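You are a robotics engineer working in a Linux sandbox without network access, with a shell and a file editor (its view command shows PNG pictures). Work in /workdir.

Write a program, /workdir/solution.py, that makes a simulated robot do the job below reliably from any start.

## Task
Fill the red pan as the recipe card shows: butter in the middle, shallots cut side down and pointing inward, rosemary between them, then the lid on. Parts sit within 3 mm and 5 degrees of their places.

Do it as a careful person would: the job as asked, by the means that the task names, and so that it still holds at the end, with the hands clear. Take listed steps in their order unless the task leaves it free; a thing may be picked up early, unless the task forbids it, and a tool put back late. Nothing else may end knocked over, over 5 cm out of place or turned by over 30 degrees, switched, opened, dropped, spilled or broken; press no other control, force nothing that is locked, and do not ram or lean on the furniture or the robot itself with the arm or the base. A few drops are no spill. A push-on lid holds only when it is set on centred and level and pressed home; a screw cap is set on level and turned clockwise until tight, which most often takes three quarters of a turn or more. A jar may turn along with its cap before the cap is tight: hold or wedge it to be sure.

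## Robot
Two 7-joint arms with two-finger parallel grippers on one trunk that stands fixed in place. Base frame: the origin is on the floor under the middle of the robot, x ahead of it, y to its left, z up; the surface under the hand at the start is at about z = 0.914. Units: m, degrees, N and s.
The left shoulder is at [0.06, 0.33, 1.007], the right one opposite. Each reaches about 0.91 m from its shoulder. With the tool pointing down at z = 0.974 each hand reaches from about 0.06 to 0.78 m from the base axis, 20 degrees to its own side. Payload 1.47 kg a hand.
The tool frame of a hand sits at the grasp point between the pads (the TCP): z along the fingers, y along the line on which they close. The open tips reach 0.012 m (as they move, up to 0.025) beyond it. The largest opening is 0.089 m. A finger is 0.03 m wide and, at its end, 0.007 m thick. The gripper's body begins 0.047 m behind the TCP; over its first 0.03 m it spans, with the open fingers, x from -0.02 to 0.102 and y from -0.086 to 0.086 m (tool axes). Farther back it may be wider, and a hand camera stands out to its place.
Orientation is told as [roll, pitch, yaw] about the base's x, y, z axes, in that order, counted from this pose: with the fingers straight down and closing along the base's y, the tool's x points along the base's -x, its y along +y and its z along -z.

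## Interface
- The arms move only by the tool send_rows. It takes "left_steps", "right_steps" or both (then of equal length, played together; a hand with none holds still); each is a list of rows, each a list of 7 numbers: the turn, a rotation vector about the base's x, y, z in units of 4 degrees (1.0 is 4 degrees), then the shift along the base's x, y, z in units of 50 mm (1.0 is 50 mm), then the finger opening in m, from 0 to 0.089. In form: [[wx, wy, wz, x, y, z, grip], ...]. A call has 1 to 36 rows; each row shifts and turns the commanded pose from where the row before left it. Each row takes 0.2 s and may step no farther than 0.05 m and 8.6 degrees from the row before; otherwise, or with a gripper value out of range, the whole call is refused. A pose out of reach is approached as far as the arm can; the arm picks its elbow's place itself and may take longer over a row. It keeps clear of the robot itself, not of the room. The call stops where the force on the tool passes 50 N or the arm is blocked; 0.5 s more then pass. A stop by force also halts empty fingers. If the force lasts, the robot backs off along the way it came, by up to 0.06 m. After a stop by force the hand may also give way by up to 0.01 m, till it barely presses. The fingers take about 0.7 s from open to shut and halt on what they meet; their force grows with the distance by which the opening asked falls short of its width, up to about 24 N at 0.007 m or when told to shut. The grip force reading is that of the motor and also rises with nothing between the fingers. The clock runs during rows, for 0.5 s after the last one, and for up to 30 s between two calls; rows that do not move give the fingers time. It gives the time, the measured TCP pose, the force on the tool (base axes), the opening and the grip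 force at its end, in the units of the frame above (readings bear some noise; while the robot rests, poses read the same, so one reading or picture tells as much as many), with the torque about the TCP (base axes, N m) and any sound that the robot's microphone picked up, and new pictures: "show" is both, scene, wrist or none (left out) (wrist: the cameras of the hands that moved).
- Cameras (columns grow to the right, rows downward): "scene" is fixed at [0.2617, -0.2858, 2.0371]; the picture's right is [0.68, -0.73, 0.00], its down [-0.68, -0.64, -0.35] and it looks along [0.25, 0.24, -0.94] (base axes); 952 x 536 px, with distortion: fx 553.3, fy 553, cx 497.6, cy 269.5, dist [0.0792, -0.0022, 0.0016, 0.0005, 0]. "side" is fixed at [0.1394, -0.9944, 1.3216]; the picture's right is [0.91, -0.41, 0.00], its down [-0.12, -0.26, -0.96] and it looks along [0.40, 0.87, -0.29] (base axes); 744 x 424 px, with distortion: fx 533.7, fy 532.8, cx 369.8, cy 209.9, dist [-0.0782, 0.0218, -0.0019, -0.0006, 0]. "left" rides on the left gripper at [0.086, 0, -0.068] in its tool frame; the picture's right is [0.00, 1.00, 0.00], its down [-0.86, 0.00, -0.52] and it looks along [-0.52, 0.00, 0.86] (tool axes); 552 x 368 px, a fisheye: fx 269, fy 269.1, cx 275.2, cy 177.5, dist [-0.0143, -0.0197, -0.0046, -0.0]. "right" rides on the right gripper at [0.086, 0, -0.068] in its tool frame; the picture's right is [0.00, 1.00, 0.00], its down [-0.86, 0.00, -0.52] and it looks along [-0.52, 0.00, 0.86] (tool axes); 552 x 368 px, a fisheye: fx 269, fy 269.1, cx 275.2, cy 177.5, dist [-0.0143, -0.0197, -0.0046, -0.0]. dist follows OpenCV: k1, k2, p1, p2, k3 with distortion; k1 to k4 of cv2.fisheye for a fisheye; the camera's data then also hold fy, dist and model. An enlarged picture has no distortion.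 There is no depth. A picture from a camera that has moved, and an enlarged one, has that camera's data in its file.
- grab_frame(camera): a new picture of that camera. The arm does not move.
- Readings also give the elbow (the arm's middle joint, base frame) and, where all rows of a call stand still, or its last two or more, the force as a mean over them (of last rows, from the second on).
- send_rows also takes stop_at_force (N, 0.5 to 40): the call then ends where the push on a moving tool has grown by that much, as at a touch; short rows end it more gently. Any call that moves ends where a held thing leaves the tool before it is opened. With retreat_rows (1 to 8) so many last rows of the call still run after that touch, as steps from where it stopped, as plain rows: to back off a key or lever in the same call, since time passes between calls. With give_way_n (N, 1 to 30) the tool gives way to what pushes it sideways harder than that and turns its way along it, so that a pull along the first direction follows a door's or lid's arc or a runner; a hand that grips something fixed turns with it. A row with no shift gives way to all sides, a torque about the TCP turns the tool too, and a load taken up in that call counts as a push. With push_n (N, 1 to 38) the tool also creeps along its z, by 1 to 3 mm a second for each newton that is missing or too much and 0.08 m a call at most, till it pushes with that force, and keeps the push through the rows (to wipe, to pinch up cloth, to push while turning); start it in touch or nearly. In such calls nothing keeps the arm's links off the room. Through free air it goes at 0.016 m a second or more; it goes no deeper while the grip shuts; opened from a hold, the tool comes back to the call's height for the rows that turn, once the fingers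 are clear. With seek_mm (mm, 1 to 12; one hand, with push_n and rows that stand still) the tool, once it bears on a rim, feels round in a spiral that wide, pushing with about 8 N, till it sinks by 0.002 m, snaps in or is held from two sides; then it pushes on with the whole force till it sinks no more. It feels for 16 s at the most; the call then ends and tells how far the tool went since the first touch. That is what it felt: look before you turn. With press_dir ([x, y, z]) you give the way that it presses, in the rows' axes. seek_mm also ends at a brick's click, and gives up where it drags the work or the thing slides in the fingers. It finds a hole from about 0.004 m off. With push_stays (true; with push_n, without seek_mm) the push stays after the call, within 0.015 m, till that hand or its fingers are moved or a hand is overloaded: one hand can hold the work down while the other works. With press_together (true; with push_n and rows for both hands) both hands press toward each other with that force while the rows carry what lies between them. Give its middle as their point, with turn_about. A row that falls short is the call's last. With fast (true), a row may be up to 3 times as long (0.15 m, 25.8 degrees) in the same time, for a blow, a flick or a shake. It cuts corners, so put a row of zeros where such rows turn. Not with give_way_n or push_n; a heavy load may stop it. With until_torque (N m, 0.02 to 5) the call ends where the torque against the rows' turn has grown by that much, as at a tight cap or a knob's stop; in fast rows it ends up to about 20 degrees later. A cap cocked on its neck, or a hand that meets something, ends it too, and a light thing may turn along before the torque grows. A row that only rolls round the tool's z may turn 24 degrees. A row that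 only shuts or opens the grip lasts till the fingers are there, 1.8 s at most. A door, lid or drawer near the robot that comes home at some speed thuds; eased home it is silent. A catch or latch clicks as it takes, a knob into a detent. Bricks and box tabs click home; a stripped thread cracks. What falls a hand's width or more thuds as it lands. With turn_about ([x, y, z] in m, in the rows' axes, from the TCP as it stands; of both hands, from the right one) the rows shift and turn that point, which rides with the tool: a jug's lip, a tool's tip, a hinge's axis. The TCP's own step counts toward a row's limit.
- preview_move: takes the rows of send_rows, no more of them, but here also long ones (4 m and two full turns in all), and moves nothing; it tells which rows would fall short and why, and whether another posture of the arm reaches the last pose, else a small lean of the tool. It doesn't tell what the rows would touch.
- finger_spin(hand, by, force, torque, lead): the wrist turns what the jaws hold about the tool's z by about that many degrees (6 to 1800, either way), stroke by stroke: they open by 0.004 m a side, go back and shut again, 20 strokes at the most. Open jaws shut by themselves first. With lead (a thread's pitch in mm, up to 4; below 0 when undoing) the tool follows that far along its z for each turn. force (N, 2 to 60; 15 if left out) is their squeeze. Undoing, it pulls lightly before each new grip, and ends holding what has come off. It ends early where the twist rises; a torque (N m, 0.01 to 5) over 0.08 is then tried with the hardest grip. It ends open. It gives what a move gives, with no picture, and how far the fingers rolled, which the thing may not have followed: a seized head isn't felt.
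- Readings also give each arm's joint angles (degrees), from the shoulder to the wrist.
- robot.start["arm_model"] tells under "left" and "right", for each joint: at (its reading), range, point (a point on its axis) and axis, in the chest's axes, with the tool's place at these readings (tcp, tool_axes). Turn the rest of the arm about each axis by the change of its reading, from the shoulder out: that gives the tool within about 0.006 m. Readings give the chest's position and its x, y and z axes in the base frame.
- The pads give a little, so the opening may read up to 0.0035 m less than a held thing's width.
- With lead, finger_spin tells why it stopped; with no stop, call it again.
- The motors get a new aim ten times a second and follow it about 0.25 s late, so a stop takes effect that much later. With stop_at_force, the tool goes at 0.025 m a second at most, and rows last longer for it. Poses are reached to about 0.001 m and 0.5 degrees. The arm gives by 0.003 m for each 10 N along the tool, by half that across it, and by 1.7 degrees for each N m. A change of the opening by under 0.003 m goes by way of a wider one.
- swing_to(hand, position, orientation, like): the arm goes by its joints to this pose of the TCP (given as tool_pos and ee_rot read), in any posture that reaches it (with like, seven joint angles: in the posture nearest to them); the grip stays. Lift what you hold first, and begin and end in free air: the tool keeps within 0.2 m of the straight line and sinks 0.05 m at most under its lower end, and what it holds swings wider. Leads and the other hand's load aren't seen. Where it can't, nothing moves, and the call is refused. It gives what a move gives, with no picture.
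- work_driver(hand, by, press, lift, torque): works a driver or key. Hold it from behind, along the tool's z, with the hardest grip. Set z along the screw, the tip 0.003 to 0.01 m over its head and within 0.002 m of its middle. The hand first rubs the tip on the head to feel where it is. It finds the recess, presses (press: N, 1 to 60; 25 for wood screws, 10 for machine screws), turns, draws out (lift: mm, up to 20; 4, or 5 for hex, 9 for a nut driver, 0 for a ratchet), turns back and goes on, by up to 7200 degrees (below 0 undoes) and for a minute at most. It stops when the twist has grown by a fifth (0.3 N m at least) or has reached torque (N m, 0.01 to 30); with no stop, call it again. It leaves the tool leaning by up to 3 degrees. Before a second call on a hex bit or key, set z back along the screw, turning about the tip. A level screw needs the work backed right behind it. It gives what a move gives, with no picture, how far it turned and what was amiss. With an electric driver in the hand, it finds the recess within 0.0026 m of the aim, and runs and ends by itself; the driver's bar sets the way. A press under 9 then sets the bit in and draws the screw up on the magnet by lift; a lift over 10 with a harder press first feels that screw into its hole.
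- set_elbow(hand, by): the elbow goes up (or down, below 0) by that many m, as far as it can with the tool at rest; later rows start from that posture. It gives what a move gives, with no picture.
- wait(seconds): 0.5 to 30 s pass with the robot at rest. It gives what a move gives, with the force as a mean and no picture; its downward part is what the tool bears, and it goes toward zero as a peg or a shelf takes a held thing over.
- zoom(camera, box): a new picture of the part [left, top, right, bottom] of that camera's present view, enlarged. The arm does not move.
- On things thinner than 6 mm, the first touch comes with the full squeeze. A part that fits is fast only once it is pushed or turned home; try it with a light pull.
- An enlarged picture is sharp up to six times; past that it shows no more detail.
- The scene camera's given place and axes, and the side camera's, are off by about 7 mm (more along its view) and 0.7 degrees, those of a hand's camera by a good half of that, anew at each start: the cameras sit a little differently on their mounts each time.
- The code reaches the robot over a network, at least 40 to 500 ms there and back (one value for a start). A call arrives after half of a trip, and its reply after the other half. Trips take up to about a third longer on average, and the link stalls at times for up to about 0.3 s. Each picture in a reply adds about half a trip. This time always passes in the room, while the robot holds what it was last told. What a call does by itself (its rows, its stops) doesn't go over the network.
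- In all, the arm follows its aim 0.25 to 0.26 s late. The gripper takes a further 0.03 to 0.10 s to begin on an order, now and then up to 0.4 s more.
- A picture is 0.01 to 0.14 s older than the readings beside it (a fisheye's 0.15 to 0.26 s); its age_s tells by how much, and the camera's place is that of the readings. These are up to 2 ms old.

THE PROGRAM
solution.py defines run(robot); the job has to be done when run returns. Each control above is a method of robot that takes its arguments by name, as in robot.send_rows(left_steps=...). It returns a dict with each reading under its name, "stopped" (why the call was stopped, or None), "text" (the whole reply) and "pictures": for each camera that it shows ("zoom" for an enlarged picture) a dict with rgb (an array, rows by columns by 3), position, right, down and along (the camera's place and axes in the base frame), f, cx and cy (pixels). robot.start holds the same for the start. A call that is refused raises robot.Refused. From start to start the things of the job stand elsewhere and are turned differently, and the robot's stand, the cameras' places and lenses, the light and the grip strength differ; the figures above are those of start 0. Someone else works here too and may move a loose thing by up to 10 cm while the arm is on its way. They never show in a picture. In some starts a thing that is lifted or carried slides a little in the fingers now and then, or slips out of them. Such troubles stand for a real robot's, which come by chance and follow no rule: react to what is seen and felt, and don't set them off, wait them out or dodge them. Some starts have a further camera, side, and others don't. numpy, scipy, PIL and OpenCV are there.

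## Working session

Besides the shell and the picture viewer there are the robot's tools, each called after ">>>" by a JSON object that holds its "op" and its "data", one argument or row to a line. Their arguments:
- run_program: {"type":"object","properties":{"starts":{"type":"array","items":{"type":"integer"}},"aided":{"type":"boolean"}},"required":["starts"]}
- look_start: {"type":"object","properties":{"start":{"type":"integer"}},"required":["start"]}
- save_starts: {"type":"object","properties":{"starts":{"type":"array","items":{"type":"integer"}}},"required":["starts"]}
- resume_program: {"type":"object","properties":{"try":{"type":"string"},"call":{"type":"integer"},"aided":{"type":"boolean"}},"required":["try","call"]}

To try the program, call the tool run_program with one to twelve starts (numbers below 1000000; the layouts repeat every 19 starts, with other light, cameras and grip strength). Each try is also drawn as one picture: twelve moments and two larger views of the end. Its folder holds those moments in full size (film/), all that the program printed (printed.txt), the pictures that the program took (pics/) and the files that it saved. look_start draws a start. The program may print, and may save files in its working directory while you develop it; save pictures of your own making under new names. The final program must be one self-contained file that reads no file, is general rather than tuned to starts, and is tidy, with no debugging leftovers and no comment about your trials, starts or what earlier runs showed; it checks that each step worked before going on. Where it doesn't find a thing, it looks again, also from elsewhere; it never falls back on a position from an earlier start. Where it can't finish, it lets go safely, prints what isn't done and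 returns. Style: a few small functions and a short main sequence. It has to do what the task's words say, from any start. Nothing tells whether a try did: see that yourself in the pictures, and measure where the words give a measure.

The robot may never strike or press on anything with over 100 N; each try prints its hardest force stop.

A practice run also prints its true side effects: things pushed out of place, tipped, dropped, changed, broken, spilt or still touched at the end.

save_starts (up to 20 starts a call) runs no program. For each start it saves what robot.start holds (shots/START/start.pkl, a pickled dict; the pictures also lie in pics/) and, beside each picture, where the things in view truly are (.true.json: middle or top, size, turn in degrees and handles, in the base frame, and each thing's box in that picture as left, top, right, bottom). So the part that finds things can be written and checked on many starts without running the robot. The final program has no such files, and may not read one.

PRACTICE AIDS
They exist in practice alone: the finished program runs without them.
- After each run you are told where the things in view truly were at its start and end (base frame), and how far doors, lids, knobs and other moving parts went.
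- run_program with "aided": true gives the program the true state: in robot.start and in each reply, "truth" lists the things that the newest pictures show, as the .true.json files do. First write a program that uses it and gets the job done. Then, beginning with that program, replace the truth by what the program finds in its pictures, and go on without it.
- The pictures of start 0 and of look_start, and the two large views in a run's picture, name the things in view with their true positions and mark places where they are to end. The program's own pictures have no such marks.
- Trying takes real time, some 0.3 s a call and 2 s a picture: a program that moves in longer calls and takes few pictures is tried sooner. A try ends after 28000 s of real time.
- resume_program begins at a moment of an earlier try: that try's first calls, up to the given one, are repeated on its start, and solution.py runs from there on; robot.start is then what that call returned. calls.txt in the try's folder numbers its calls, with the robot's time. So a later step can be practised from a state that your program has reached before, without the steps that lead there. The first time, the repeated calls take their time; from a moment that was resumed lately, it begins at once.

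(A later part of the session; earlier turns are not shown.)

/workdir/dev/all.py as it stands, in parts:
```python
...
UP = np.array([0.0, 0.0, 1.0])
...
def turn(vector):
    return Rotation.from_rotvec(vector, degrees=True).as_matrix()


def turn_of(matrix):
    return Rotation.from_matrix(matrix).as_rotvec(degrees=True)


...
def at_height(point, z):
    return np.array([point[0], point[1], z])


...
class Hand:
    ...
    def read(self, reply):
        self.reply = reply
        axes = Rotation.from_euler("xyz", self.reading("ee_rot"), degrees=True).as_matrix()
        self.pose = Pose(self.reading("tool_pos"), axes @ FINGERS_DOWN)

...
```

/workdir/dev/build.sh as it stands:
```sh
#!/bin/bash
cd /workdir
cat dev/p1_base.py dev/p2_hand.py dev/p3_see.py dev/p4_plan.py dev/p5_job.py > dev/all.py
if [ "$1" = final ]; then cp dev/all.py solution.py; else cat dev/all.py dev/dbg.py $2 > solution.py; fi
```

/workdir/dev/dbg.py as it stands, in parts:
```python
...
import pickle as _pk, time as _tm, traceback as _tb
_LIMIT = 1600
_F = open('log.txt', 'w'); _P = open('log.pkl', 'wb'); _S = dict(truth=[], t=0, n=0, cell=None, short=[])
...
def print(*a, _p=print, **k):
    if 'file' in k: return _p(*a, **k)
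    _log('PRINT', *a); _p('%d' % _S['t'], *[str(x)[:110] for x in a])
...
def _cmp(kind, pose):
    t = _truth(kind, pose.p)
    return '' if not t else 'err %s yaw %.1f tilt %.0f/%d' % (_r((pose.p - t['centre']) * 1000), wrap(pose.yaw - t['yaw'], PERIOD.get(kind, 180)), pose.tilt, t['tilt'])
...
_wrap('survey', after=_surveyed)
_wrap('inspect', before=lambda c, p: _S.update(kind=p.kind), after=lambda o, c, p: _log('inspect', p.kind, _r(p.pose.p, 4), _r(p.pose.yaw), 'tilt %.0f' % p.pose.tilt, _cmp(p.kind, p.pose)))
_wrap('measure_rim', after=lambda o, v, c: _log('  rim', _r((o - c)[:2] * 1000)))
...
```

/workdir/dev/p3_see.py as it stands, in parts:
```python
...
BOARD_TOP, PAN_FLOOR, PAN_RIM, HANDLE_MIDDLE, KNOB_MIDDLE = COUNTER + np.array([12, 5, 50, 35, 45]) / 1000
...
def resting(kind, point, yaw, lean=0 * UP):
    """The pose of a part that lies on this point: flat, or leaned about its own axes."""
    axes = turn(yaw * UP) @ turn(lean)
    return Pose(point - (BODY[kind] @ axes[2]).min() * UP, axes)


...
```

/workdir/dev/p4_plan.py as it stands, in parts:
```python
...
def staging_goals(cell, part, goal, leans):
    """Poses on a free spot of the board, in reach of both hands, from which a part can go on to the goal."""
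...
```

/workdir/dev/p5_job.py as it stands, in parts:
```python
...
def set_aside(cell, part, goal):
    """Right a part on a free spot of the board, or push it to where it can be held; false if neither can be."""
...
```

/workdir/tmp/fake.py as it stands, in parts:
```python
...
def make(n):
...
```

```bash
cd /workdir; cat dev/p4_plan.py dev/p5_job.py
```

```text
# ---------------------------------------------------------------- planning

SPINS = {"butter": {0: 0, 90: 0}, "shallot": {0: 0, 15: 6, -15: 6, 30: 16, -30: 16, 45: 30, -45: 30},
         "rosemary": {0: 0, 15: 12, -15: 12, 30: 24, -30: 24, 90: 25}}
WAIST = {"butter": np.zeros(3), "shallot": np.array([-0.006, 0, -0.003]), "rosemary": np.zeros(3)}
NEAT = 13


def relief(ground, parts, middle):
    """A function that gives the height of what stands under points near the middle, with a small margin."""
    points = grid(Pose(middle), 0.2, 0.001)
    heights = np.float32(ground(points))
    for part in parts:
        body = part.pose.out(BODY[part.kind])
        cells = np.int32(np.round((body - points[0, 0])[:, :2] * 1000))
        np.maximum(heights, cv2.fillConvexPoly(0 * heights, cv2.convexHull(cells), body[:, 2].max()), out=heights)
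    heights = cv2.dilate(heights, np.ones((3, 3)))

    def under(where):
        x, y = np.clip(np.round((where - points[0, 0])[:, :2] * 1000), 0, len(heights) - 1).astype(int).T
        return heights[y, x]
    return under


@functools.lru_cache(None)
def gripper_points(width, room):
    """Points (tool frame) on what the gripper sweeps as it shuts on this width from so much room a side."""
    fingers = [(x, side * (width / 2 + share * (room + 0.007 + 0.47 * back)), tip_length(width) - back)
               for x in np.linspace(-0.015, 0.015, 7) for side in (-1, 1) for share in (0, 0.5, 1)
               for back in (0, 0.004, 0.009, 0.015, 0.022, 0.03, 0.045, 0.06)]
    body = itertools.product(np.linspace(-0.02, 0.102, 13), np.linspace(-0.086, 0.086, 17), [-0.047])
    wrist = itertools.product((-0.05, 0.102), np.linspace(-0.06, 0.06, 9), (-0.08, -0.11, -0.15))
    return np.array([*fingers, *body, *wrist])


def pad_losses(body, offset, tips):
    """The middle and width of a body between the fingers, and by what share the pads miss its widest point."""
    between = body[abs(body[:, 0] - offset) < 0.015]
    low, high = between[:, 1].min(), between[:, 1].max()
    touched = (abs(body[:, 0] - offset) < 0.0135) & (body[:, 2] < tips[:, None] - 0.0035)
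    reach = np.array([np.where(touched, side * body[:, 1], -1).max(1) for side in (-1, 1)])
    full = np.array([-body[:, 1].min(), body[:, 1].max()])
    return (low + high) / 2, round(high - low, 3), (2 * (full[:, None] - reach) / full.sum()).max(0)


@functools.lru_cache(None)
def grasps(kind, upturned):
    """The ways to hold a part: tool poses in its frame, with their widths, finger room and costs."""
    over = turn([180 * upturned, 0, 0])
    found, base = [], (BODY[kind] @ over[2]).min()
    lifts = np.array([0.0015, 0.003, 0.005, 0.0075, 0.011])
    pitches = (0, 10, -10, 20, -20, 30, -30, 45, -45, 60, -60, 70, -70)
    for (spin, penalty), flip, pitch, roll in itertools.product(SPINS[kind].items(), (0, 180), pitches,
                                                                (0, 8, -8, 16, -16)):
        axes = turn((spin + flip) * UP) @ turn([0, pitch, 0]) @ turn([roll, 0, 0]) @ FINGERS_DOWN
        axes, up = over @ axes, axes[2]
        body = BODY[kind] @ axes
        for offset in (0, 0.006, -0.006, 0.012, -0.012, 0.019, -0.019):
            x, half = WAIST[kind] @ axes[:, 0] + offset, np.ptp(body[:, 1]) / 2
            lowest = up[0] * x - abs(up[0]) * 0.015 + up[1] * (body[:, 1].max() - half) - abs(up[1]) * (half + 0.012)
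            tips = (base + lifts - lowest) / up[2]
            y, width, losses = pad_losses(body, x, tips)
            cost = penalty + 0.5 * abs(pitch) + 1.6 * abs(roll) + 1000 * abs(offset) + 120 * losses + 1200 * lifts
            firm = losses < 0.17 if width < 0.06 else (tips > 0.002) & (abs(offset) < 0.013)
            found += [(axes @ [x, y, tips[n] - tip_length(width)], axes, width, room, cost[n] + extra)
                      for n in np.flatnonzero(firm) for room, extra in ((0.006, 0), (0.003, 8))]
    positions, axes, *others = map(np.array, zip(*found))
    return Pose(positions, axes), *others


class Move:
    """How one hand takes a part from the tool pose pick to the tool pose place, where it lies at goal."""

    def __init__(self, hand, pick, place, goal, width, room):
        self.hand, self.pick, self.place, self.goal = hand, pick, place, goal
        self.width, self.opening = width, min(width + 2 * room, WIDE_OPEN)
        slight = np.linalg.norm(place.p - pick.p) < 0.01 and np.linalg.norm(turn_of(place.R @ pick.R.T)) < 15
        level = place.p[2] + 0.006 if slight else PAN_RIM + 0.052
        self.over_pick, self.over_place = hand.raised(pick, level), hand.raised(place, level)


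def plan_move(cell, hand, part, goals, limit=np.inf):
    """The best way for a hand to lay a part on one of the (pose, cost) goals, or None."""
    def clear(pose, under, n):
        points = pose[n].out(gripper_points(widths[n], rooms[n]))
        return (points[:, 2] - under(points)).min() > 0.0008

    tools, widths, rooms, costs = grasps(part.kind, part.upturned)
    others, goal = [other for other in cell.parts if other is not part], goals[0][0]
    at_pick, at_place = (relief(cell.ground, others, point) for point in (part.pose.p, goal.p))
    if (at_place(goal.out(BODY[part.kind])) > cell.ground(goal.p) + 0.002).any():
        return None
    picks = [part.pose @ tools] + [part.pose @ Pose([0, 0, 0], turn([180, 0, 0])) @ tools] * (part.kind == "butter")
    places = [goal @ tools for goal, _ in goals]
    totals = np.where(costs < costs.min() + limit, costs, np.inf) + np.array(
        [[hand.strain(pick) + cell.penalty(pick)] for pick in picks]) + np.array(
        [hand.strain(place) + cost for place, (_, cost) in zip(places, goals)])
    free_pick = functools.lru_cache(None)(lambda i, n: clear(picks[i], at_pick, n))
    refused = []
    for i, j, n in zip(*np.unravel_index(np.argsort(totals, None)[:np.isfinite(totals).sum()], totals.shape)):
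        if free_pick(i, n) and clear(places[j], at_place, n) and (i, j, *tools.R[n, 0]) not in refused:
            pick, place = picks[i][n], places[j][n]
            move = Move(hand, pick, place, goals[j][0], widths[n], rooms[n])
            if cell.use(hand).can_follow([hand.raised(pick, TRAVEL_HEIGHT), pick, move.over_pick, move.over_place, place]):
                return move
            refused.append((i, j, *tools.R[n, 0]))
            if len(refused) > 20:
                break
    return None


def staging_goals(cell, part, goal, leans):
    """Poses on a free spot of the board, in reach of both hands, from which a part can go on to the goal."""
    spots = grid(Pose(at_height(cell.board.p, BOARD_TOP), cell.board.R), (0.075, 0.1), 0.005).reshape(-1, 3)
    margins = [hand.spare_reach(Pose(spots + 0.055 * UP, FINGERS_DOWN)) for hand in cell.hands]
    margins += [gap(spots, other.pose.p) - 0.075 for other in cell.parts if other is not part]
    spot = spots[(np.minimum(np.min(margins, 0), 0.02) - 0.02 * gap(spots, cell.board.p)).argmax()]
    yaw = goal.yaw + bearing(spot - cell.cook.shoulder) - bearing(goal.p - cell.cook.shoulder)
    return [(resting(part.kind, spot, yaw + change, lean), 0.05 * abs(change) + 1.5 * abs(lean[1]))
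            for change in range(-135, 181, 45) for lean in leans]


def ways_to_right(part):
    """Lists of leans to set a part down with, the best list first: a rolled sprig goes back by one of its
    eight sides, and an upturned shallot is stood on end, so that it falls on its cut face."""
    if part.upturned:
        return [[[0, pitch, 0] for pitch in (-62, -50, -35, 35, 50, 62)]]
    return [[[-45 * np.sign(part.roll), 0, 0]]] * bool(part.roll) + [[0 * UP]]


def plan_nudge(cell, hand, part):
    """Two poses of the shut gripper, just over the board, between which it pushes a part off the board's edge."""
    local = cell.board.into(part.pose.p)[:2]
    beyond = np.append(local - np.clip(local, -BOARD_HALF, BOARD_HALF), 0)
    if not 0 < np.linalg.norm(beyond) < 0.04:
        return None
    outward, points = heading(bearing(cell.board.R @ beyond)), gripper_points(0.004, 0)
    behind = ((part.pose.out(BODY[part.kind]) - part.pose.p) @ outward).min()
    start = at_height(part.pose.out(WAIST[part.kind] / 2), BOARD_TOP + 0.0015) + (behind - 0.013) * outward
    twist = wrap(bearing(outward) + 90 - bearing(start - hand.shoulder), 180)
    under = relief(cell.ground, [other for other in cell.parts if other is not part], start)
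    for lean in range(0, 46, 5):
        axes = hand.leaning(start, lean, twist).R
        depths = points @ axes[2]
        first = Pose(start - axes @ points[depths < depths.min() + 0.0002].mean(0), axes)
        poses, placed = (first, first.moved(0.022 * outward)), first.out(points)
        if all(np.isfinite(hand.strain(pose)) for pose in poses) and (placed[:, 2] > under(placed)).all():
            return poses
    return None


# ------------------------------------------------------ what is known so far

class Slot:
    """A place on the recipe card: angles count from the handle, about the middle of the pan's floor."""

    def __init__(self, kind, radius, angle, facing):
        self.kind, self.pose = kind, resting(kind, radius * heading(angle), angle + facing)


SEVENTH = 360 / 7
RECIPE = [Slot("butter", 0, 0, 0),
          *(Slot("shallot", 0.0664, n * SEVENTH, 180) for n in (3, -3, 1, -1, 0)),
          *(Slot("rosemary", 0.0637, n * SEVENTH, 0) for n in (2, -2))]
PERIOD = {"butter": 90, "shallot": 360, "rosemary": 360}


class Part:
    """A part as last seen; slot is set once it has been seen to lie in its place."""

    def __init__(self, kind, pose):
        self.kind, self.pose, self.roll, self.slot, self.staged = kind, pose, 0, None, False

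    @property
    def upturned(self):
        return self.kind == "shallot" and bool(self.pose.tilt > 100)


class Cell:
    """The two hands and what they have seen of the counter."""

    def __init__(self, robot):
        self.robot, self.hands = robot, [Hand(robot, "left"), Hand(robot, "right")]
        self.pan = self.board = self.cook = self.helper = None
        self.parts, self.doubts, self.failed_picks, self.surveys, self.fresh = [], [], [], 0, False

    def use(self, hand):
        """The hand, with the other one out of its way."""
        self.hands[hand is self.hands[0]].park()
        return hand

    def ground(self, points):
        """The height of the counter, the board or the pan under each point."""
        local = self.pan.into(points)
        radius = gap(local, 0)
        handle = (abs(local[..., 0] - 0.19) < 0.076) & (abs(local[..., 1]) < 0.014)
        on_board = (abs(self.board.into(points)[..., :2]) < BOARD_HALF).all(-1)
        return np.select([radius < 0.121, handle, on_board],
                         [np.interp(radius, [0.106, 0.115], [PAN_FLOOR, PAN_RIM]), PAN_RIM, BOARD_TOP], COUNTER)

    def penalty(self, picks):
        """An extra cost for tool poses like those that have failed."""
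        return sum(25 * ((gap(picks.p, failed.p) < 0.01) & (abs(picks.R[..., 1] @ failed.R[:, 1]) > 0.98))
                   for failed in self.failed_picks)

    def loose_near(self, point, radius, but):
        near = [part for part in self.parts if part is not but and not part.slot and gap(part.pose.p, point) < radius]
        return sorted(near, key=lambda part: gap(part.pose.p, point))

    def part_for(self, slot):
        """The part that is in the slot, or else the handiest one of its kind."""
        def remoteness(part):
            return gap(part.pose.p, goal) + 0.15 * sum(gap(part.pose.p, doubt) < 0.03 for doubt in self.doubts)

        goal = self.pan.out(slot.pose.p)
        parts = [part for part in self.parts if part.kind == slot.kind and part.slot in (None, slot)]
        if not parts:
            raise Trouble(f"no free {slot.kind} is in view")
        return min(parts, key=lambda part: (part.slot is None, remoteness(part)))


def overview(cell):
    """Find the pan and the board roughly, and give the work in the pan to the hand nearer to it."""
    for hand in cell.hands:
        hand.park()
    pictures = [cell.robot.grab_frame(camera=name)["pictures"][name] for name in cell.robot.start["pictures"]]
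    views = [balanced(picture) for picture in pictures + list(cell.robot.start["pictures"].values())]
    cell.pan = Pose(spot_pan(views, [0.55, 0], (0.4, 0.6))[0])
    cell.board = spot_board(views, [0.55, 0], (0.4, 0.6))[0]
    cell.cook, cell.helper = sorted(cell.hands, key=lambda hand: gap(hand.shoulder, cell.pan.p)
                                    - gap(hand.shoulder, cell.board.p))


def survey(cell):
    """Look over the counter with both hands: measure the board and the pan, and find the loose parts."""
    if cell.pan is None:
        overview(cell)
    shift = 0.07 * heading(140.0 * cell.surveys) * (cell.surveys > 0)
    cell.surveys += 1
    over_board = cell.use(cell.helper).sweep(cell.board.p + shift)
    cell.board = measure_board(over_board, spot_board(over_board, cell.board.p, 0.35)[0])
    over_pan = cell.use(cell.cook).sweep(cell.pan.p)
    cell.pan = measure_pan(over_pan, spot_pan(over_pan, cell.pan.p, 0.3)[0])
    cell.parts = [part for part in cell.parts if part.slot]
    for part in cell.parts:
        part.pose = cell.pan @ part.slot.pose
    for kind in BODY:
        placed = [part for part in cell.parts if part.kind == kind]
        loose = [pose for pose in sightings(over_board + over_pan, (cell.board.p + cell.pan.p) / 2, kind)
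                 if all(gap(pose.p, part.pose.p) > 0.025 for part in placed)]
        cell.parts += [Part(kind, pose) for pose in loose[:sum(slot.kind == kind for slot in RECIPE) - len(placed)]]
    cell.fresh = True


def inspect(cell, part):
    """Measure a part and its loose neighbours from close by."""
    near = part.pose.p
    upright_there = Pose(near + 0.04 * UP, FINGERS_DOWN)
    hand = max(cell.hands, key=lambda hand: min(hand.spare_reach(upright_there), 0) + 0.001 * (hand is cell.cook))
    doubts = sum(gap(near, doubt) < 0.03 for doubt in cell.doubts)
    wholes, close_ups = cell.use(hand).look(near, (0, 45, -45)[doubts % 3])
    if gap(near, cell.pan.p) < RIM_RADIUS and gap(measure_rim(wholes, cell.pan.p), cell.pan.p) > 0.0015:
        raise Trouble("the pan has moved")
    pose = measure_part(part.kind, close_ups, near, cell.ground)
    if gap(pose.p, near) > 0.03:
        raise Trouble(f"the {part.kind} is not where it was")
    part.pose, part.roll = match_needles(close_ups, pose) if part.kind == "rosemary" and pose.tilt < 1 else (pose, 0)
    for other in cell.loose_near(pose.p, 0.08, part):
        with contextlib.suppress(Trouble):
            pose = measure_part(other.kind, wholes, other.pose.p, cell.ground)
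            other.pose = pose if gap(pose.p, other.pose.p) < 0.02 else other.pose


# ---------------------------------------------------------------- handling

def take(hand, pick, width, opening):
    """Put the open fingers round a thing and squeeze it."""
    hover = pick.backed(0.03)
    hand.opening = opening
    hand.move(hand.raised(hover, max(TRAVEL_HEIGHT, hover.p[2] + 0.03)))
    if not hand.feel(hover, 0.005):
        hand.settle(hover)
        if not (hand.feel(pick.backed(0.004), 0.0025) or hand.feel(pick, 0.001)):
            hand.settle(pick)
        elif hand.distance(pick) < 0.003:
            hand.move(hand.pose.backed(0.001))
    if hand.distance(pick) > 0.004:
        raise Trouble("the fingers met something on their way down")
    for less in (0.005, 0.009, 0.013):
        hand.grip(width - less)
        if hand.reading("grip_force") > 7:
            break
    if not hand.holding():
        raise Trouble("the fingers shut on nothing")


def set_down(hand, pose):
    """Lower what the hand holds until it touches down at about this tool pose."""
    for height, step in ((0.025, 0.005), (0.006, 0.0025)):
        if hand.pose.p[2] > pose.p[2] + height + 0.002 and hand.feel(pose.moved(height * UP), step):
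            break
    else:
        hand.settle(pose.moved(0.006 * UP))
        hand.feel(pose.moved(-0.006 * UP), 0.001, force=2)
    if hand.distance(pose) > 0.014:
        raise Trouble("something is in the way" if hand.holding() else "it slipped from the fingers")


def carry(cell, part, move):
    """Make a planned move; if it goes wrong with the part in the hand, put the part back."""
    hand = cell.use(move.hand)
    try:
        take(hand, move.pick, move.width, move.opening)
        lifted = Pose(at_height(move.pick.p, min(move.pick.p[2] + 0.025, move.over_pick.p[2])), move.pick.R)
        hand.move(lifted, move.over_pick, move.over_place, step=(0.008, 0.02, 0.03))
        if not hand.holding():
            raise Trouble(f"the {part.kind} slipped from the fingers")
        set_down(hand, move.place)
        part.pose = move.goal
    except Trouble:
        cell.failed_picks.append(move.pick)
        if hand.holding():
            hand.move(hand.raised(hand.pose, move.over_pick.p[2]), move.over_pick, step=0.02)
            set_down(hand, move.pick)
        raise
    finally:
        hand.let_go(move.opening)


def nudge(hand, part, first, last):
    """Push a part a little way with the shut fingers."""
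    hand.opening = 0.004
    try:
        hand.move(hand.raised(first, TRAVEL_HEIGHT))
        if hand.feel(first.moved(0.008 * UP), 0.005) or hand.feel(first, 0.0015) and hand.distance(first) > 0.002:
            raise Trouble("the fingers met something on their way down")
        hand.feel(last, 0.002, force=5)
        part.pose = part.pose.moved((last.p - first.p) / 2)
    finally:
        hand.move(hand.pose.moved(0.02 * UP), hand.raised(hand.pose, TRAVEL_HEIGHT), step=0.02)


def set_aside(cell, part, goal):
    """Right a part on a free spot of the board, or push it to where it can be held; false if neither can be."""
    hands = sorted(cell.hands, key=lambda hand: gap(hand.shoulder, part.pose.p))
    for leans, hand in itertools.product(ways_to_right(part), hands):
        move = plan_move(cell, hand, part, staging_goals(cell, part, goal, leans))
        if move:
            carry(cell, part, move)
            part.staged = True
            return True
    for hand in hands:
        poses = plan_nudge(cell, hand, part)
        if poses:
            nudge(cell.use(hand), part, *poses)
            return True
    return False


def advance(cell, part, goal):
    """Make one move that brings a part to its goal or makes that possible."""
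    in_the_way = cell.loose_near(goal.p, 0.06, part)
    if not in_the_way:
        goals = [(Pose.flat(goal.p, goal.yaw + spin), 0) for spin in range(0, 360, PERIOD[part.kind])]
        level = part.pose.tilt < 1 and not part.roll
        move = level and plan_move(cell, cell.cook, part, goals, np.inf if part.staged else NEAT)
        if move:
            return carry(cell, part, move)
        if set_aside(cell, part, goal):
            return
        in_the_way = cell.loose_near(part.pose.p, 0.08, part)
    for other in in_the_way:
        inspect(cell, other)
        if set_aside(cell, other, goal):
            return
    raise Trouble(f"there is no way to move the {part.kind}")


def misplacement(part, goal):
    """How far a part is from its goal, as a share of the 3 mm and 5 degrees allowed."""
    angle = np.linalg.norm([wrap(part.pose.yaw - goal.yaw, PERIOD[part.kind]), part.pose.tilt, part.roll])
    return max(np.linalg.norm(part.pose.p - goal.p) / 0.003, angle / 5)


def fill(cell, slot, share):
    """Work until a part is seen in the slot within this share of what is allowed; true if it was there already."""
    part = None
    for attempt in range(24):
        try:
            if not cell.fresh:
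                survey(cell)
            part, goal = part or cell.part_for(slot), cell.pan @ slot.pose
            part.slot = None
            inspect(cell, part)
            part.roll *= attempt < 14
            if misplacement(part, goal) < share:
                part.slot = slot
                return attempt == 0
            if gap(part.pose.p, goal.p) < 0.01:
                share = min(share + 0.07, 0.8)
            advance(cell, part, goal)
        except Trouble as trouble:
            print(f"{slot.kind}: {trouble}; looking again")
            cell.doubts += [part.pose.p] if part else []
            part, cell.fresh = None, False
    raise Trouble(f"the {slot.kind} could not be put in its place")


# --------------------------------------------------------------------- lid

LID_RADIUS, KNOB_WIDTH, LID_RISE = 0.121, 0.034, 0.043


def measure_knob(hand, near):
    """The middle of the lid's knob: where the rays to it in two close-ups meet."""
    views = hand.look(near)[1]
    spots, scores = zip(*(spot_knob([view], near, 0.0005) for view in views))
    rays = [(spot - view.pose.p) / (spot - view.pose.p)[2] for spot, view in zip(spots, views)]
    rise = (spots[1] - spots[0]) @ (rays[0] - rays[1]) / gap(*rays) ** 2
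    ends = np.array(spots) + rise * np.array(rays)
    if min(scores) < 0.15 or gap(*ends) > 0.003:
        raise Trouble("the lid's knob is not where it was expected")
    return ends.mean(0)


def find_knob(cell, attempt):
    """Roughly where the lid's knob is, on the counter or on the pan."""
    views = cell.use(cell.cook).sweep(cell.pan.out(np.array([0.2 * (attempt % 2), 0, 0])))
    with contextlib.suppress(Trouble):
        cell.pan = measure_pan(views, spot_pan(views, cell.pan.p, 0.15)[0])
    tiles = grid(Pose(at_height(cell.pan.p, KNOB_MIDDLE)), 0.4, 0.1).reshape(-1, 3)
    tiles = [tile + LID_RISE * UP * (gap(tile, cell.pan.p) < 0.15) for tile in tiles if gap(tile, cell.pan.p) < 0.45]
    point, score = max((spot_knob(views, tile, 0.001) for tile in tiles), key=lambda found: found[1])
    if score < 0.14:
        raise Trouble("the lid is not in view")
    return point


def clear_of_pan(cell, knob):
    """The nearest place of the knob from where the lid can rise past the pan and its handle."""
    for _ in range(5):
        along = np.clip(cell.pan.into(knob)[0], 0, 0.255)
        for point, reach in ((cell.pan.p, 0.128), (cell.pan.p + along * cell.pan.R[:, 0], 0.02)):
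            knob = knob + max(LID_RADIUS + reach - gap(knob, point), 0) * heading(bearing(knob - point))
    return knob


def lid_path(cell, hand, knob, seat):
    """The tool's poses that take the lid by its knob from where it lies to its seat."""
    free = (knob if gap(knob, seat) < 0.1 else clear_of_pan(cell, knob)) + 0.004 * UP
    high = max(PAN_RIM + KNOB_MIDDLE - COUNTER + 0.012, free[2])
    points = [knob, knob + 0.004 * UP, free, at_height(free, high), at_height(seat, high), seat]
    for lean in range(0, 66, 5):
        path = [hand.leaning(point, lean).backed(tip_length(KNOB_WIDTH) - 0.012) for point in points]
        if all(hand.spare_reach(pose) > 0.002 for pose in path[:3] + path[4:]):
            return [hand.within_reach(pose) for pose in path]
    raise Trouble("the lid is out of reach")


def move_lid(hand, pick, lifted, free, high, over, seat):
    try:
        take(hand, pick, KNOB_WIDTH, KNOB_WIDTH + 0.02)
        hand.grip(KNOB_WIDTH - 0.015)
        hand.move(lifted, free, high, over, step=(0.002, 0.005, 0.012, 0.015), rest=2)
        set_down(hand, seat)
    finally:
        hand.let_go(KNOB_WIDTH + 0.02, seat.p[2] + 0.06)


def put_lid_on(cell):
    """Work until the lid's knob is seen over the middle of the pan."""
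    near = None
    for attempt in range(8):
        try:
            knob = measure_knob(cell.cook, find_knob(cell, attempt) if near is None else near)
            near = at_height(cell.pan.p, KNOB_MIDDLE + LID_RISE)
            if gap(knob, near) < 0.002 and abs(knob[2] - near[2]) < 0.008:
                return
            move_lid(cell.cook, *lid_path(cell, cell.cook, knob, near))
        except Trouble as trouble:
            print(f"lid: {trouble}; looking again")
            near = None
    raise Trouble("the lid could not be put on")


# --------------------------------------------------------------------- job

def run(robot):
    cell = Cell(robot)
    try:
        for slot in RECIPE:
            fill(cell, slot, 0.5)
        for _ in range(3):
            if all([fill(cell, slot, 0.7) for slot in RECIPE]):
                break
        put_lid_on(cell)
        print("Done: the pan is filled and its lid is on.")
    except (Trouble, robot.Refused) as trouble:
        missing = [slot.kind for slot in RECIPE if all(part.slot is not slot for part in cell.parts)]
        print(f"Stopped: {trouble}. Not in place: {', '.join(missing + ['lid'])}.")
    for hand in cell.hands:
        with contextlib.suppress(Trouble, robot.Refused):
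            hand.park()
```

```bash
cd /workdir; cat tmp/fake.py; echo ------; cat tmp/e4.py; echo ------; cat tmp/exp.py; echo ------; cat tmp/f3.py; echo -----; cat tmp/lg.py; cat tmp/tr.sh; ls runs
```

```text
exec(open('/workdir/dev/all.py').read())
import time,pickle,sys
sys.path.insert(0,'/workdir/tmp')
from lay import things
class Fake:
    def __init__(s,n): s.start=pickle.load(open(f'/workdir/shots/{n}/start.pkl','rb'))
    def preview_move(s,**k): return {'text':'ok'}
def make(n):
    c=Cell(Fake(n));T=things(n)
    t=[t for t in T if 'enamel' in t['name']][0];c.pan=Pose.flat(at_height(np.array(t['centre'])-.0725*heading(t['yaw']),PAN_FLOOR),t['yaw'])
    t=[t for t in T if 'bamboo' in t['name']][0];c.board=Pose.flat(t['centre'],t['yaw'])
    c.helper,c.cook=c.hands
    for t in T:
        k=t['name'].split()[0]
        if k not in BODY: continue
        p=np.array(t['centre']);P=Pose.flat(p,t['yaw'])
        l=c.board.into(p);e=np.abs(l[:2])-[.115,.14];ax=e.argmax();out=c.board.R[:,ax]*np.sign(l[ax])
        if k=='rosemary':
            pit=np.degrees(np.arcsin(max(0,t['foot_top_z'][1]-t['foot_top_z'][0]-.0225*(t['tilt']%90==45)-.016*(t['tilt']%90!=45))/.072))
            if pit>2: P=Pose(p,P.R@turn([0,pit*np.sign(P.R[:,0]@out),0]))
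        elif t['tilt']>2:
            R=turn(np.cross(UP,out)*t['tilt']);best=min(np.arange(0,360,1.),key=lambda y:abs(wrap(bearing((R@turn(y*UP))[:,0])-t['yaw'])));P=Pose(p,R@turn(best*UP))
            if t['tilt']==90: P=Pose(p,turn(t['yaw']*UP)@turn([90,0,0]))
        if P.tilt<1: P=resting(k,at_height(p,BOARD_TOP if p[2]>.93 else COUNTER),t['yaw'])
        c.parts.append(Part(k,P))
    return c
------
exec(open('/workdir/tmp/fake.py').read())
Cell.use=lambda s,h:h
def show(m,part):
    if not m: return 'none'
    g=part.pose.R.T@m.pick.R;h=m.hand
    return h.name+' lean %.0f/%.0f twist %.0f/%.0f spin %.0f pitch %.0f roll %.0f'%(180-m.pick.tilt,180-m.place.tilt,h.twist(m.pick),h.twist(m.place),wrap(bearing(g[:,1])-90,180),np.degrees(np.arcsin(g[2,0])),np.degrees(np.arcsin(g[2,1])))+str(np.round(part.pose.into(m.pick.out(UP*tip_length(m.width)))*1000,1))+' goal tilt %.0f'%m.goal.tilt
def carry(c,part,m): print('   ',show(m,part),end=' ')
def nudge(*a): print('nudge',end=' ')
rng=np.random.default_rng(1)
for lay in map(int,sys.argv[2:]):
    c=make(lay)
    if sys.argv[1]=='r':
      for part in [p for p in c.parts if p.kind=='rosemary' and p.pose.tilt<1]:
        part.roll=rng.choice([-45,45]);t=time.time();print(lay,set_aside(c,part,c.pan),'%.1fs'%(time.time()-t))
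        old=part.pose;G=staging_goals(c,part,c.pan,[0*UP]);part.pose=G[3][0];t=time.time();print(lay,'staged',set_aside(c,part,c.pan),'%.1fs'%(time.time()-t));part.pose=old
    else:
      part=[p for p in c.parts if p.kind=='shallot'][0]
      for where in('board','pan','pan'):
        spot=staging_goals(c,part,c.pan,[0*UP])[0][0].p if where=='board' else c.pan.p+heading(rng.uniform(0,360))*rng.uniform(0,.075)
        lean=turn_of(turn([0,rng.choice([0,10,23,37]),0])@turn([180+rng.choice([0,0,20,-28]),0,0]))
        part.pose=resting('shallot',at_height(spot,BOARD_TOP if where=='board' else PAN_FLOOR),rng.uniform(0,360),lean)
        t=time.time();print(lay,where,'tilt %.0f'%part.pose.tilt,end='');print(set_aside(c,part,c.pan),'%.1fs'%(time.time()-t),flush=True)
------

def rolled(kind,goal,vec,drop=0):
    R=goal.R@turn(vec);z=goal.out(BODY[kind])[:,2].min()-(BODY[kind]@R.T)[:,2].min()+drop
    return Pose(at_height(goal.p,z),R)
def _run(robot):
    cell = Cell(robot); survey(cell)
    done = 0
    for part in sorted([p for p in cell.parts if p.kind == 'shallot'], key=lambda p: gap(p.pose.p, cell.board.p)):
        try:
            inspect(cell, part)
            G = staging_goals(cell, part, cell.pan)
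            goals = [(rolled('shallot', g, [0, a, 0], d), c + 2000 * d) for g, c in G for a in (100, -100) for d in (0, .008, .016)]
            move = plan_move(cell, cell.helper, part, goals) or plan_move(cell, cell.cook, part, goals)
            if not move: _log('no plan'); continue
            carry(cell, part, move)
        except Trouble as t: _log('T', t); continue
        hand = cell.use(cell.cook); hand.look(move.goal.p)
        T = _truth('shallot', move.goal.p); _log('TRUE', T); part.pose = Pose.flat(T['centre'], T['yaw'])
        for tw in (0, 45, -45): hand.look(at_height(T['centre'], PART_MIDDLE), tw)
        cell.use(cell.helper).look(at_height(T['centre'], PART_MIDDLE))
        done += 1
        if done == 2: break
    survey(cell)
------
exec(open('/workdir/tmp/lg.py').read())
K=sys.argv[1].split(',');R=[]
for run in sys.argv[2:]:
    for e in entries(run):
        if e['tag']!='look' or e['kind'] not in K: continue
        vs=views(e);G=float(os.environ.get('GAIN',1))
        if G!=1: vs=[View(dict(v.picture,rgb=np.uint8(np.minimum(v.picture['rgb']*G,254))),Pose(*e['mount']),e['white']*G) for v in vs]
        c=cell_of(e);k=e['kind'];t0=time.time()
        try: p=measure_part(k,vs[2:],e['point'],c.ground)
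        except Trouble as x: print(run,e['n'],k,x);continue
        t=truth(e,k,p.p)
        if not t: continue
        d=(p.p-t['centre'])*1000;dy=wrap(p.yaw-t['yaw'],PERIOD[k]);pan=gap(p.p,c.pan.p)<.12
        R.append((pan,*d,dy))
        if np.hypot(*d[:2])>1.5 or abs(dy)>1.6 or (abs(p.tilt-t['tilt'])>3 and k!='rosemary') or abs(d[2])>1.6: print(run,e['n'],k,'pan' if pan else '',np.round(d,1),'yaw %.1f tilt %.0f/%d %.1fs'%(dy,p.tilt,t['tilt'],time.time()-t0))
R=np.array(R)
for m in(0,1):
    x=R[R[:,0]==m,1:]
    if len(x): print(m,len(x),np.round(x.mean(0),2),np.round(x.std(0),2))
-----
exec(open('/workdir/dev/all.py').read())
import pickle,sys,time,glob,os
sys.path.insert(0,'/workdir/tmp')
from mg import mont
def entries(run):
    with open(f'/workdir/runs/{run}/log.pkl','rb') as f:
        while True:
            try: e=pickle.load(f)
            except EOFError: return
            e['run']=run;yield e
def views(e):
    return [View(dict(p,rgb=cv2.imdecode(p['rgb'],-1)),Pose(*e['mount']),e['white']) for p in e['pics']]
def cell_of(e):
    c=Cell.__new__(Cell);c.pan=Pose(*e['pan']);c.board=Pose(*e['board']);return c
def truth(e,kind,p):
    ts=[t for t in e['truth'] if kind in t['name']]
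    return min(ts,key=lambda t:np.linalg.norm(np.array(t['centre'])-p)) if ts else None
def raw(v): return v.picture['rgb'][:,:,::-1].copy()
def sheet(ims,n,name='tmp/a.png',size=None):
    if size: ims=[cv2.resize(i,size,interpolation=cv2.INTER_AREA) for i in ims]
    while len(ims)%n: ims.append(ims[0]*0)
    cv2.imwrite('/workdir/'+name,np.vstack([np.hstack(ims[i:i+n]) for i in range(0,len(ims),n)]))
#!/bin/bash
# context of each trouble
for r in "$@"; do echo "=== $r"; grep -v "    [a-z]* \[\|  rim \|spot_knob\|changed by as much" runs/$r/log.txt | grep -B${B:-3} -A${A:-3} "PRINT.*again\|SOUND" | cut -c1-190; done
002_start0
003_start7
004_start0
005_start0
006_start13
007_start20
007_start21
007_start7
008_start1
008_start12
008_start14
008_start16
008_start2
008_start26
008_start30
008_start4
008_start8
008_start9
009_start0
009_start1
009_start6
009_start7
010_start0
010_start1
010_start6
010_start7
011_start38
011_start39
011_start40
011_start41
011_start42
011_start43
011_start44
011_start45
011_start46
011_start47
011_start48
011_start49
012_start23
012_start32
013_start32
013_start35
014_start23
014_start35
```

```bash
cd /workdir; sed -i 's/^_LIMIT = 1600/_LIMIT = 2600/' dev/dbg.py; bash dev/build.sh; cat > tmp/e5.py <<'EOF'
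exec(open('/workdir/tmp/e4.py').read().split("rng=")[0])
for lay in map(int,sys.argv[1:]):
    c=make(lay)
    part=[p for p in c.parts if p.kind=='shallot'][0]
    spot=staging_goals(c,part,c.pan,[0*UP])[0][0].p
    for pit in (0,23,37):
      for yaw in range(0,360,60):
        lean=turn_of(turn([0,pit,0])@turn([180,0,0]))
        part.pose=resting('shallot',at_height(spot,BOARD_TOP),yaw,lean)
        t=time.time();print(lay,yaw,'tilt %.0f'%part.pose.tilt,end='');print(set_aside(c,part,c.pan),'%.1fs'%(time.time()-t),flush=True)
EOF
OMP_NUM_THREADS=1 python tmp/e5.py 0 5; grep -h TRUE runs/014_*/log.txt | cut -c1-400
```

```text
0 0 tilt 180    left lean 70/48 twist 27/101 spin 0 pitch -70 roll -0[-14.9   0.   -6.2] goal tilt 62 True 3.3s
0 60 tilt 180    left lean 70/48 twist 88/57 spin 0 pitch -70 roll -0[-6.9  0.  -9.7] goal tilt 62 True 0.8s
0 120 tilt 180False 4.8s
0 180 tilt 180False 2.9s
0 240 tilt 180    left lean 70/48 twist -100/101 spin 0 pitch -70 roll -0[-14.9   0.   -6.2] goal tilt 62 True 0.7s
0 300 tilt 180    left lean 70/48 twist -38/57 spin 0 pitch -70 roll -0[-6.9  0.  -9.7] goal tilt 62 True 0.8s
0 0 tilt 157    left lean 47/48 twist 26/57 spin 0 pitch -70 roll -0[-6.9  0.  -9.7] goal tilt 62 True 0.6s
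0 60 tilt 157    left lean 37/58 twist -93/-79 spin 0 pitch 60 roll 0[-9.7 -0.  -5.1] goal tilt 62 True 0.7s
0 120 tilt 157    left lean 37/58 twist -34/-79 spin 0 pitch 60 roll 0[-9.7 -0.  -5.1] goal tilt 62 True 0.7s
0 180 tilt 157    left lean 37/58 twist 24/-79 spin 0 pitch 60 roll 0[-9.7  0.  -5.1] goal tilt 62 True 0.5s
0 240 tilt 157    left lean 37/58 twist 82/-79 spin 0 pitch 60 roll 0[-9.7 -0.  -5.1] goal tilt 62 True 0.5s
0 300 tilt 157    left lean 37/58 twist 144/-78 spin 0 pitch 60 roll 0[ 2.3 -0.  -5.1] goal tilt 62 True 0.5s
0 0 tilt 143    left lean 33/48 twist 25/57 spin 0 pitch -70 roll -0[-6.9  0.  -9.7] goal tilt 62 True 0.6s
0 60 tilt 143    left lean 33/48 twist -94/-78 spin 0 pitch 70 roll 0[ 2.7  0.  -6.2] goal tilt 62 True 0.6s
0 120 tilt 143    left lean 33/48 twist -35/-78 spin 0 pitch 70 roll 0[ 2.7 -0.  -6.2] goal tilt 62 True 0.8s
0 180 tilt 143    left lean 33/48 twist 24/-78 spin 0 pitch 70 roll 0[ 2.7  0.  -6.2] goal tilt 62 True 0.7s
0 240 tilt 143    left lean 33/48 twist 84/-78 spin 0 pitch 70 roll 0[ 2.7  0.  -6.2] goal tilt 62 True 0.7s
0 300 tilt 143    left lean 33/48 twist 144/-78 spin 0 pitch 70 roll 0[ 2.7 -0.  -6.2] goal tilt 62 True 0.6s
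5 0 tilt 180False 3.3s
5 60 tilt 180False 3.0s
5 120 tilt 180False 3.2s
5 180 tilt 180False 3.2s
5 240 tilt 180    left lean 70/48 twist -93/106 spin 0 pitch -70 roll -0[-14.9   0.   -6.2] goal tilt 62 True 0.5s
5 300 tilt 180    left lean 70/48 twist -30/106 spin 0 pitch -70 roll -0[-6.9 -0.  -9.7] goal tilt 62 True 0.5s
5 0 tilt 157    left lean 47/48 twist 32/106 spin 0 pitch -70 roll -0[-6.9 -0.  -9.7] goal tilt 62 True 0.5s
5 60 tilt 157    left lean 47/48 twist 93/106 spin 0 pitch -70 roll -0[-6.9  0.  -9.7] goal tilt 62 True 0.5s
5 120 tilt 157    right lean 47/48 twist 89/86 spin 0 pitch -70 roll -0[-6.9 -0.  -9.7] goal tilt 62 True 1.1s
5 180 tilt 157False 1.2s
5 240 tilt 157    left lean 37/58 twist 89/-74 spin 0 pitch 60 roll 0[-12.3   0.   -6.6] goal tilt 62 True 0.5s
5 300 tilt 157    left lean 37/58 twist 150/-74 spin 0 pitch 60 roll 0[-9.7  0.  -5.1] goal tilt 62 True 0.6s
5 0 tilt 143    left lean 33/48 twist -149/-74 spin 0 pitch 70 roll 0[ 2.7 -0.  -6.2] goal tilt 62 True 0.8s
5 60 tilt 143    left lean 23/58 twist -88/-74 spin 0 pitch 60 roll 0[-9.7 -0.  -5.1] goal tilt 62 True 0.8s
5 120 tilt 143    left lean 25/60 twist -39/-74 spin 15 pitch 60 roll 0[  3.6   2.5 -11.1] goal tilt 62 True 0.8s
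5 180 tilt 143    left lean 25/60 twist 41/-73 spin -15 pitch 60 roll 0[ 2.1 -2.1 -5.1] goal tilt 62 True 0.6s
5 240 tilt 143    left lean 33/48 twist 90/-74 spin 0 pitch 70 roll 0[-1.4 -0.  -7.7] goal tilt 62 True 0.5s
5 300 tilt 143    left lean 33/48 twist -30/106 spin 0 pitch -70 roll -0[-6.9 -0.  -9.7] goal tilt 62 True 0.5s
 180.7 #62 TRUE {'name': 'shallot half', 'centre': [0.543, 0.07, 0.934], 'size': [0.054, 0.034, 0.019], 'yaw': 88.0, 'tilt': 143, 'foot_top_z': [0.91, 0.958]}
 290.6 #124 TRUE {'name': 'shallot half', 'centre': [0.497, 0.132, 0.934], 'size': [0.054, 0.034, 0.019], 'yaw': -178.0, 'tilt': 152, 'foot_top_z': [0.916, 0.952]}
 170.3 #64 TRUE {'name': 'shallot half', 'centre': [0.467, 0.143, 0.934], 'size': [0.054, 0.034, 0.019], 'yaw': 89.0, 'tilt': 143, 'foot_top_z': [0.91, 0.958]}
 272.7 #127 TRUE {'name': 'shallot half', 'centre': [0.379, 0.222, 0.934], 'size': [0.054, 0.034, 0.019], 'yaw': 105.0, 'tilt': 157, 'foot_top_z': [0.913, 0.954]}
```

```bash
cd /workdir; export OMP_NUM_THREADS=1; (timeout 500 python tmp/f3.py shallot 011_start38 011_start39 011_start40 011_start41 011_start42 011_start43 > tmp/o1.txt 2>&1 &) ; timeout 500 python tmp/f3.py shallot 014_start23 014_start35 011_start44 011_start45 011_start46 > tmp/o2.txt 2>&1; sleep 20; cat tmp/o1.txt tmp/o2.txt
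```

```text
014_start35 139 shallot  [0.2 0.8 0.9] yaw 0.9 tilt 154/157 2.9s
011_start44 127 shallot  [ 1.1 -0.5 -0.1] yaw 0.5 tilt 24/18 3.0s
0 56 [ 0.13 -0.1   0.57 -0.08] [0.42 0.34 0.2  0.53]
1 31 [ 0.21 -0.04  0.5   0.07] [0.39 0.35 0.   0.44]
```

```bash
cd /workdir; python - <<'EOF'
import re
p='dev/p4_plan.py';s=open(p).read()
s=s.replace("""        return [[[0, pitch, 0] for pitch in (-62, -50, -35, 35, 50, 62)]]
""","""        return [[[0, pitch, 0] for pitch in (-62, -50, -35, 35, 50, 62)], [[0, 150, 0]]]
""")
open(p,'w').write(s)
p='dev/dbg.py';s=open(p).read()
s=s.replace("'tilt %.0f' % p.pose.tilt, _cmp(p.kind, p.pose)))","'tilt %.0f' % p.pose.tilt, 'roll', p.roll, _cmp(p.kind, p.pose)))")
open(p,'w').write(s)
EOF
bash dev/build.sh; OMP_NUM_THREADS=1 python tmp/e4.py s 0 3 5 8 11 14; cat tmp/o1.txt
```

```text
0 board tilt 158    left lean 59/49 twist -12/-113 spin 8 pitch -70 roll -3[-10.7  -0.7 -11.1] goal tilt 62 True 2.9s
0 pan tilt 180    right lean 8/31 twist -53/-101 spin 0 pitch -0 roll 8[-6.   1.3  0.4] goal tilt 150 True 2.0s
0 pan tilt 150    right lean 46/49 twist -28/123 spin 8 pitch -70 roll -3[ -9.6  -0.8 -17.1] goal tilt 62 True 0.7s
3 board tilt 135    left lean 29/58 twist 59/-69 spin 0 pitch 60 roll 0[-9.7  0.  -5.1] goal tilt 62 True 0.5s
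3 pan tilt 180    right lean 10/20 twist -34/-90 spin 0 pitch 10 roll 0[-4.5  0.   5.3] goal tilt 150 True 2.5s
3 pan tilt 143    right lean 23/58 twist -97/-92 spin 0 pitch 60 roll 0[-9.7  0.  -5.1] goal tilt 62 True 0.5s
5 board tilt 152    left lean 20/31 twist -47/-74 spin 0 pitch -0 roll -8[-6.  -0.9 -2.1] goal tilt 150 True 1.4s
5 pan tilt 144    right lean 28/65 twist 102/37 spin -29 pitch 60 roll -8[ -3.2   0.1 -15.3] goal tilt 62 True 0.7s
5 pan tilt 157    right lean 47/48 twist -22/86 spin 0 pitch -70 roll -0[-6.9 -0.  -9.7] goal tilt 62 True 0.5s
8 board tilt 158    left lean 12/21 twist -102/-58 spin 1 pitch 10 roll 8[-5.2  1.4  1.3] goal tilt 150 True 1.8s
8 pan tilt 158    right lean 9/18 twist -68/20 spin 18 pitch -20 roll -8[-5.6  1.1 -1.1] goal tilt 150 True 2.1s
8 pan tilt 143    right lean 33/48 twist 2/-54 spin 0 pitch -70 roll -0[-6.9  0.  -9.7] goal tilt 62 True 0.6s
11 board tilt 158    left lean 61/48 twist -39/-107 spin 0 pitch -70 roll -0[ -5.9   0.  -15.7] goal tilt 62 True 0.5s
11 pan tilt 150    right lean 20/21 twist -14/-106 spin -1 pitch 10 roll -8[-5.9 -0.9 -2.2] goal tilt 150 True 1.4s
11 pan tilt 180    right lean 10/20 twist -93/30 spin 0 pitch -10 roll -0[-4.5 -0.   5.3] goal tilt 150 True 2.0s
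14 board tilt 160    left lean 69/49 twist -81/109 spin 8 pitch -70 roll -3[ -9.6  -0.8 -17.1] goal tilt 62 True 1.1s
14 pan tilt 170    right lean 0/20 twist 6/83 spin 0 pitch -10 roll -0[-4.5 -0.   5.3] goal tilt 150 True 1.9s
14 pan tilt 135    right lean 16/65 twist 12/-63 spin -29 pitch 60 roll -8[-4.9  0.1 -9.3] goal tilt 62 True 0.9s
```

```bash
cd /workdir; sleep 30; cat tmp/o1.txt; pgrep -fa f3.py; tail -5 solution.py | head -2
```

```text
011_start39 309 shallot  [ 0.8 -1.   1.4] yaw -0.7 tilt 17/22 3.0s
0 53 [ 0.08 -0.08  0.55 -0.04] [0.43 0.44 0.23 0.54]
1 66 [ 0.19 -0.03  0.5   0.04] [0.44 0.38 0.   0.5 ]
def run(robot):
    try: _run(_Robot(robot))
```

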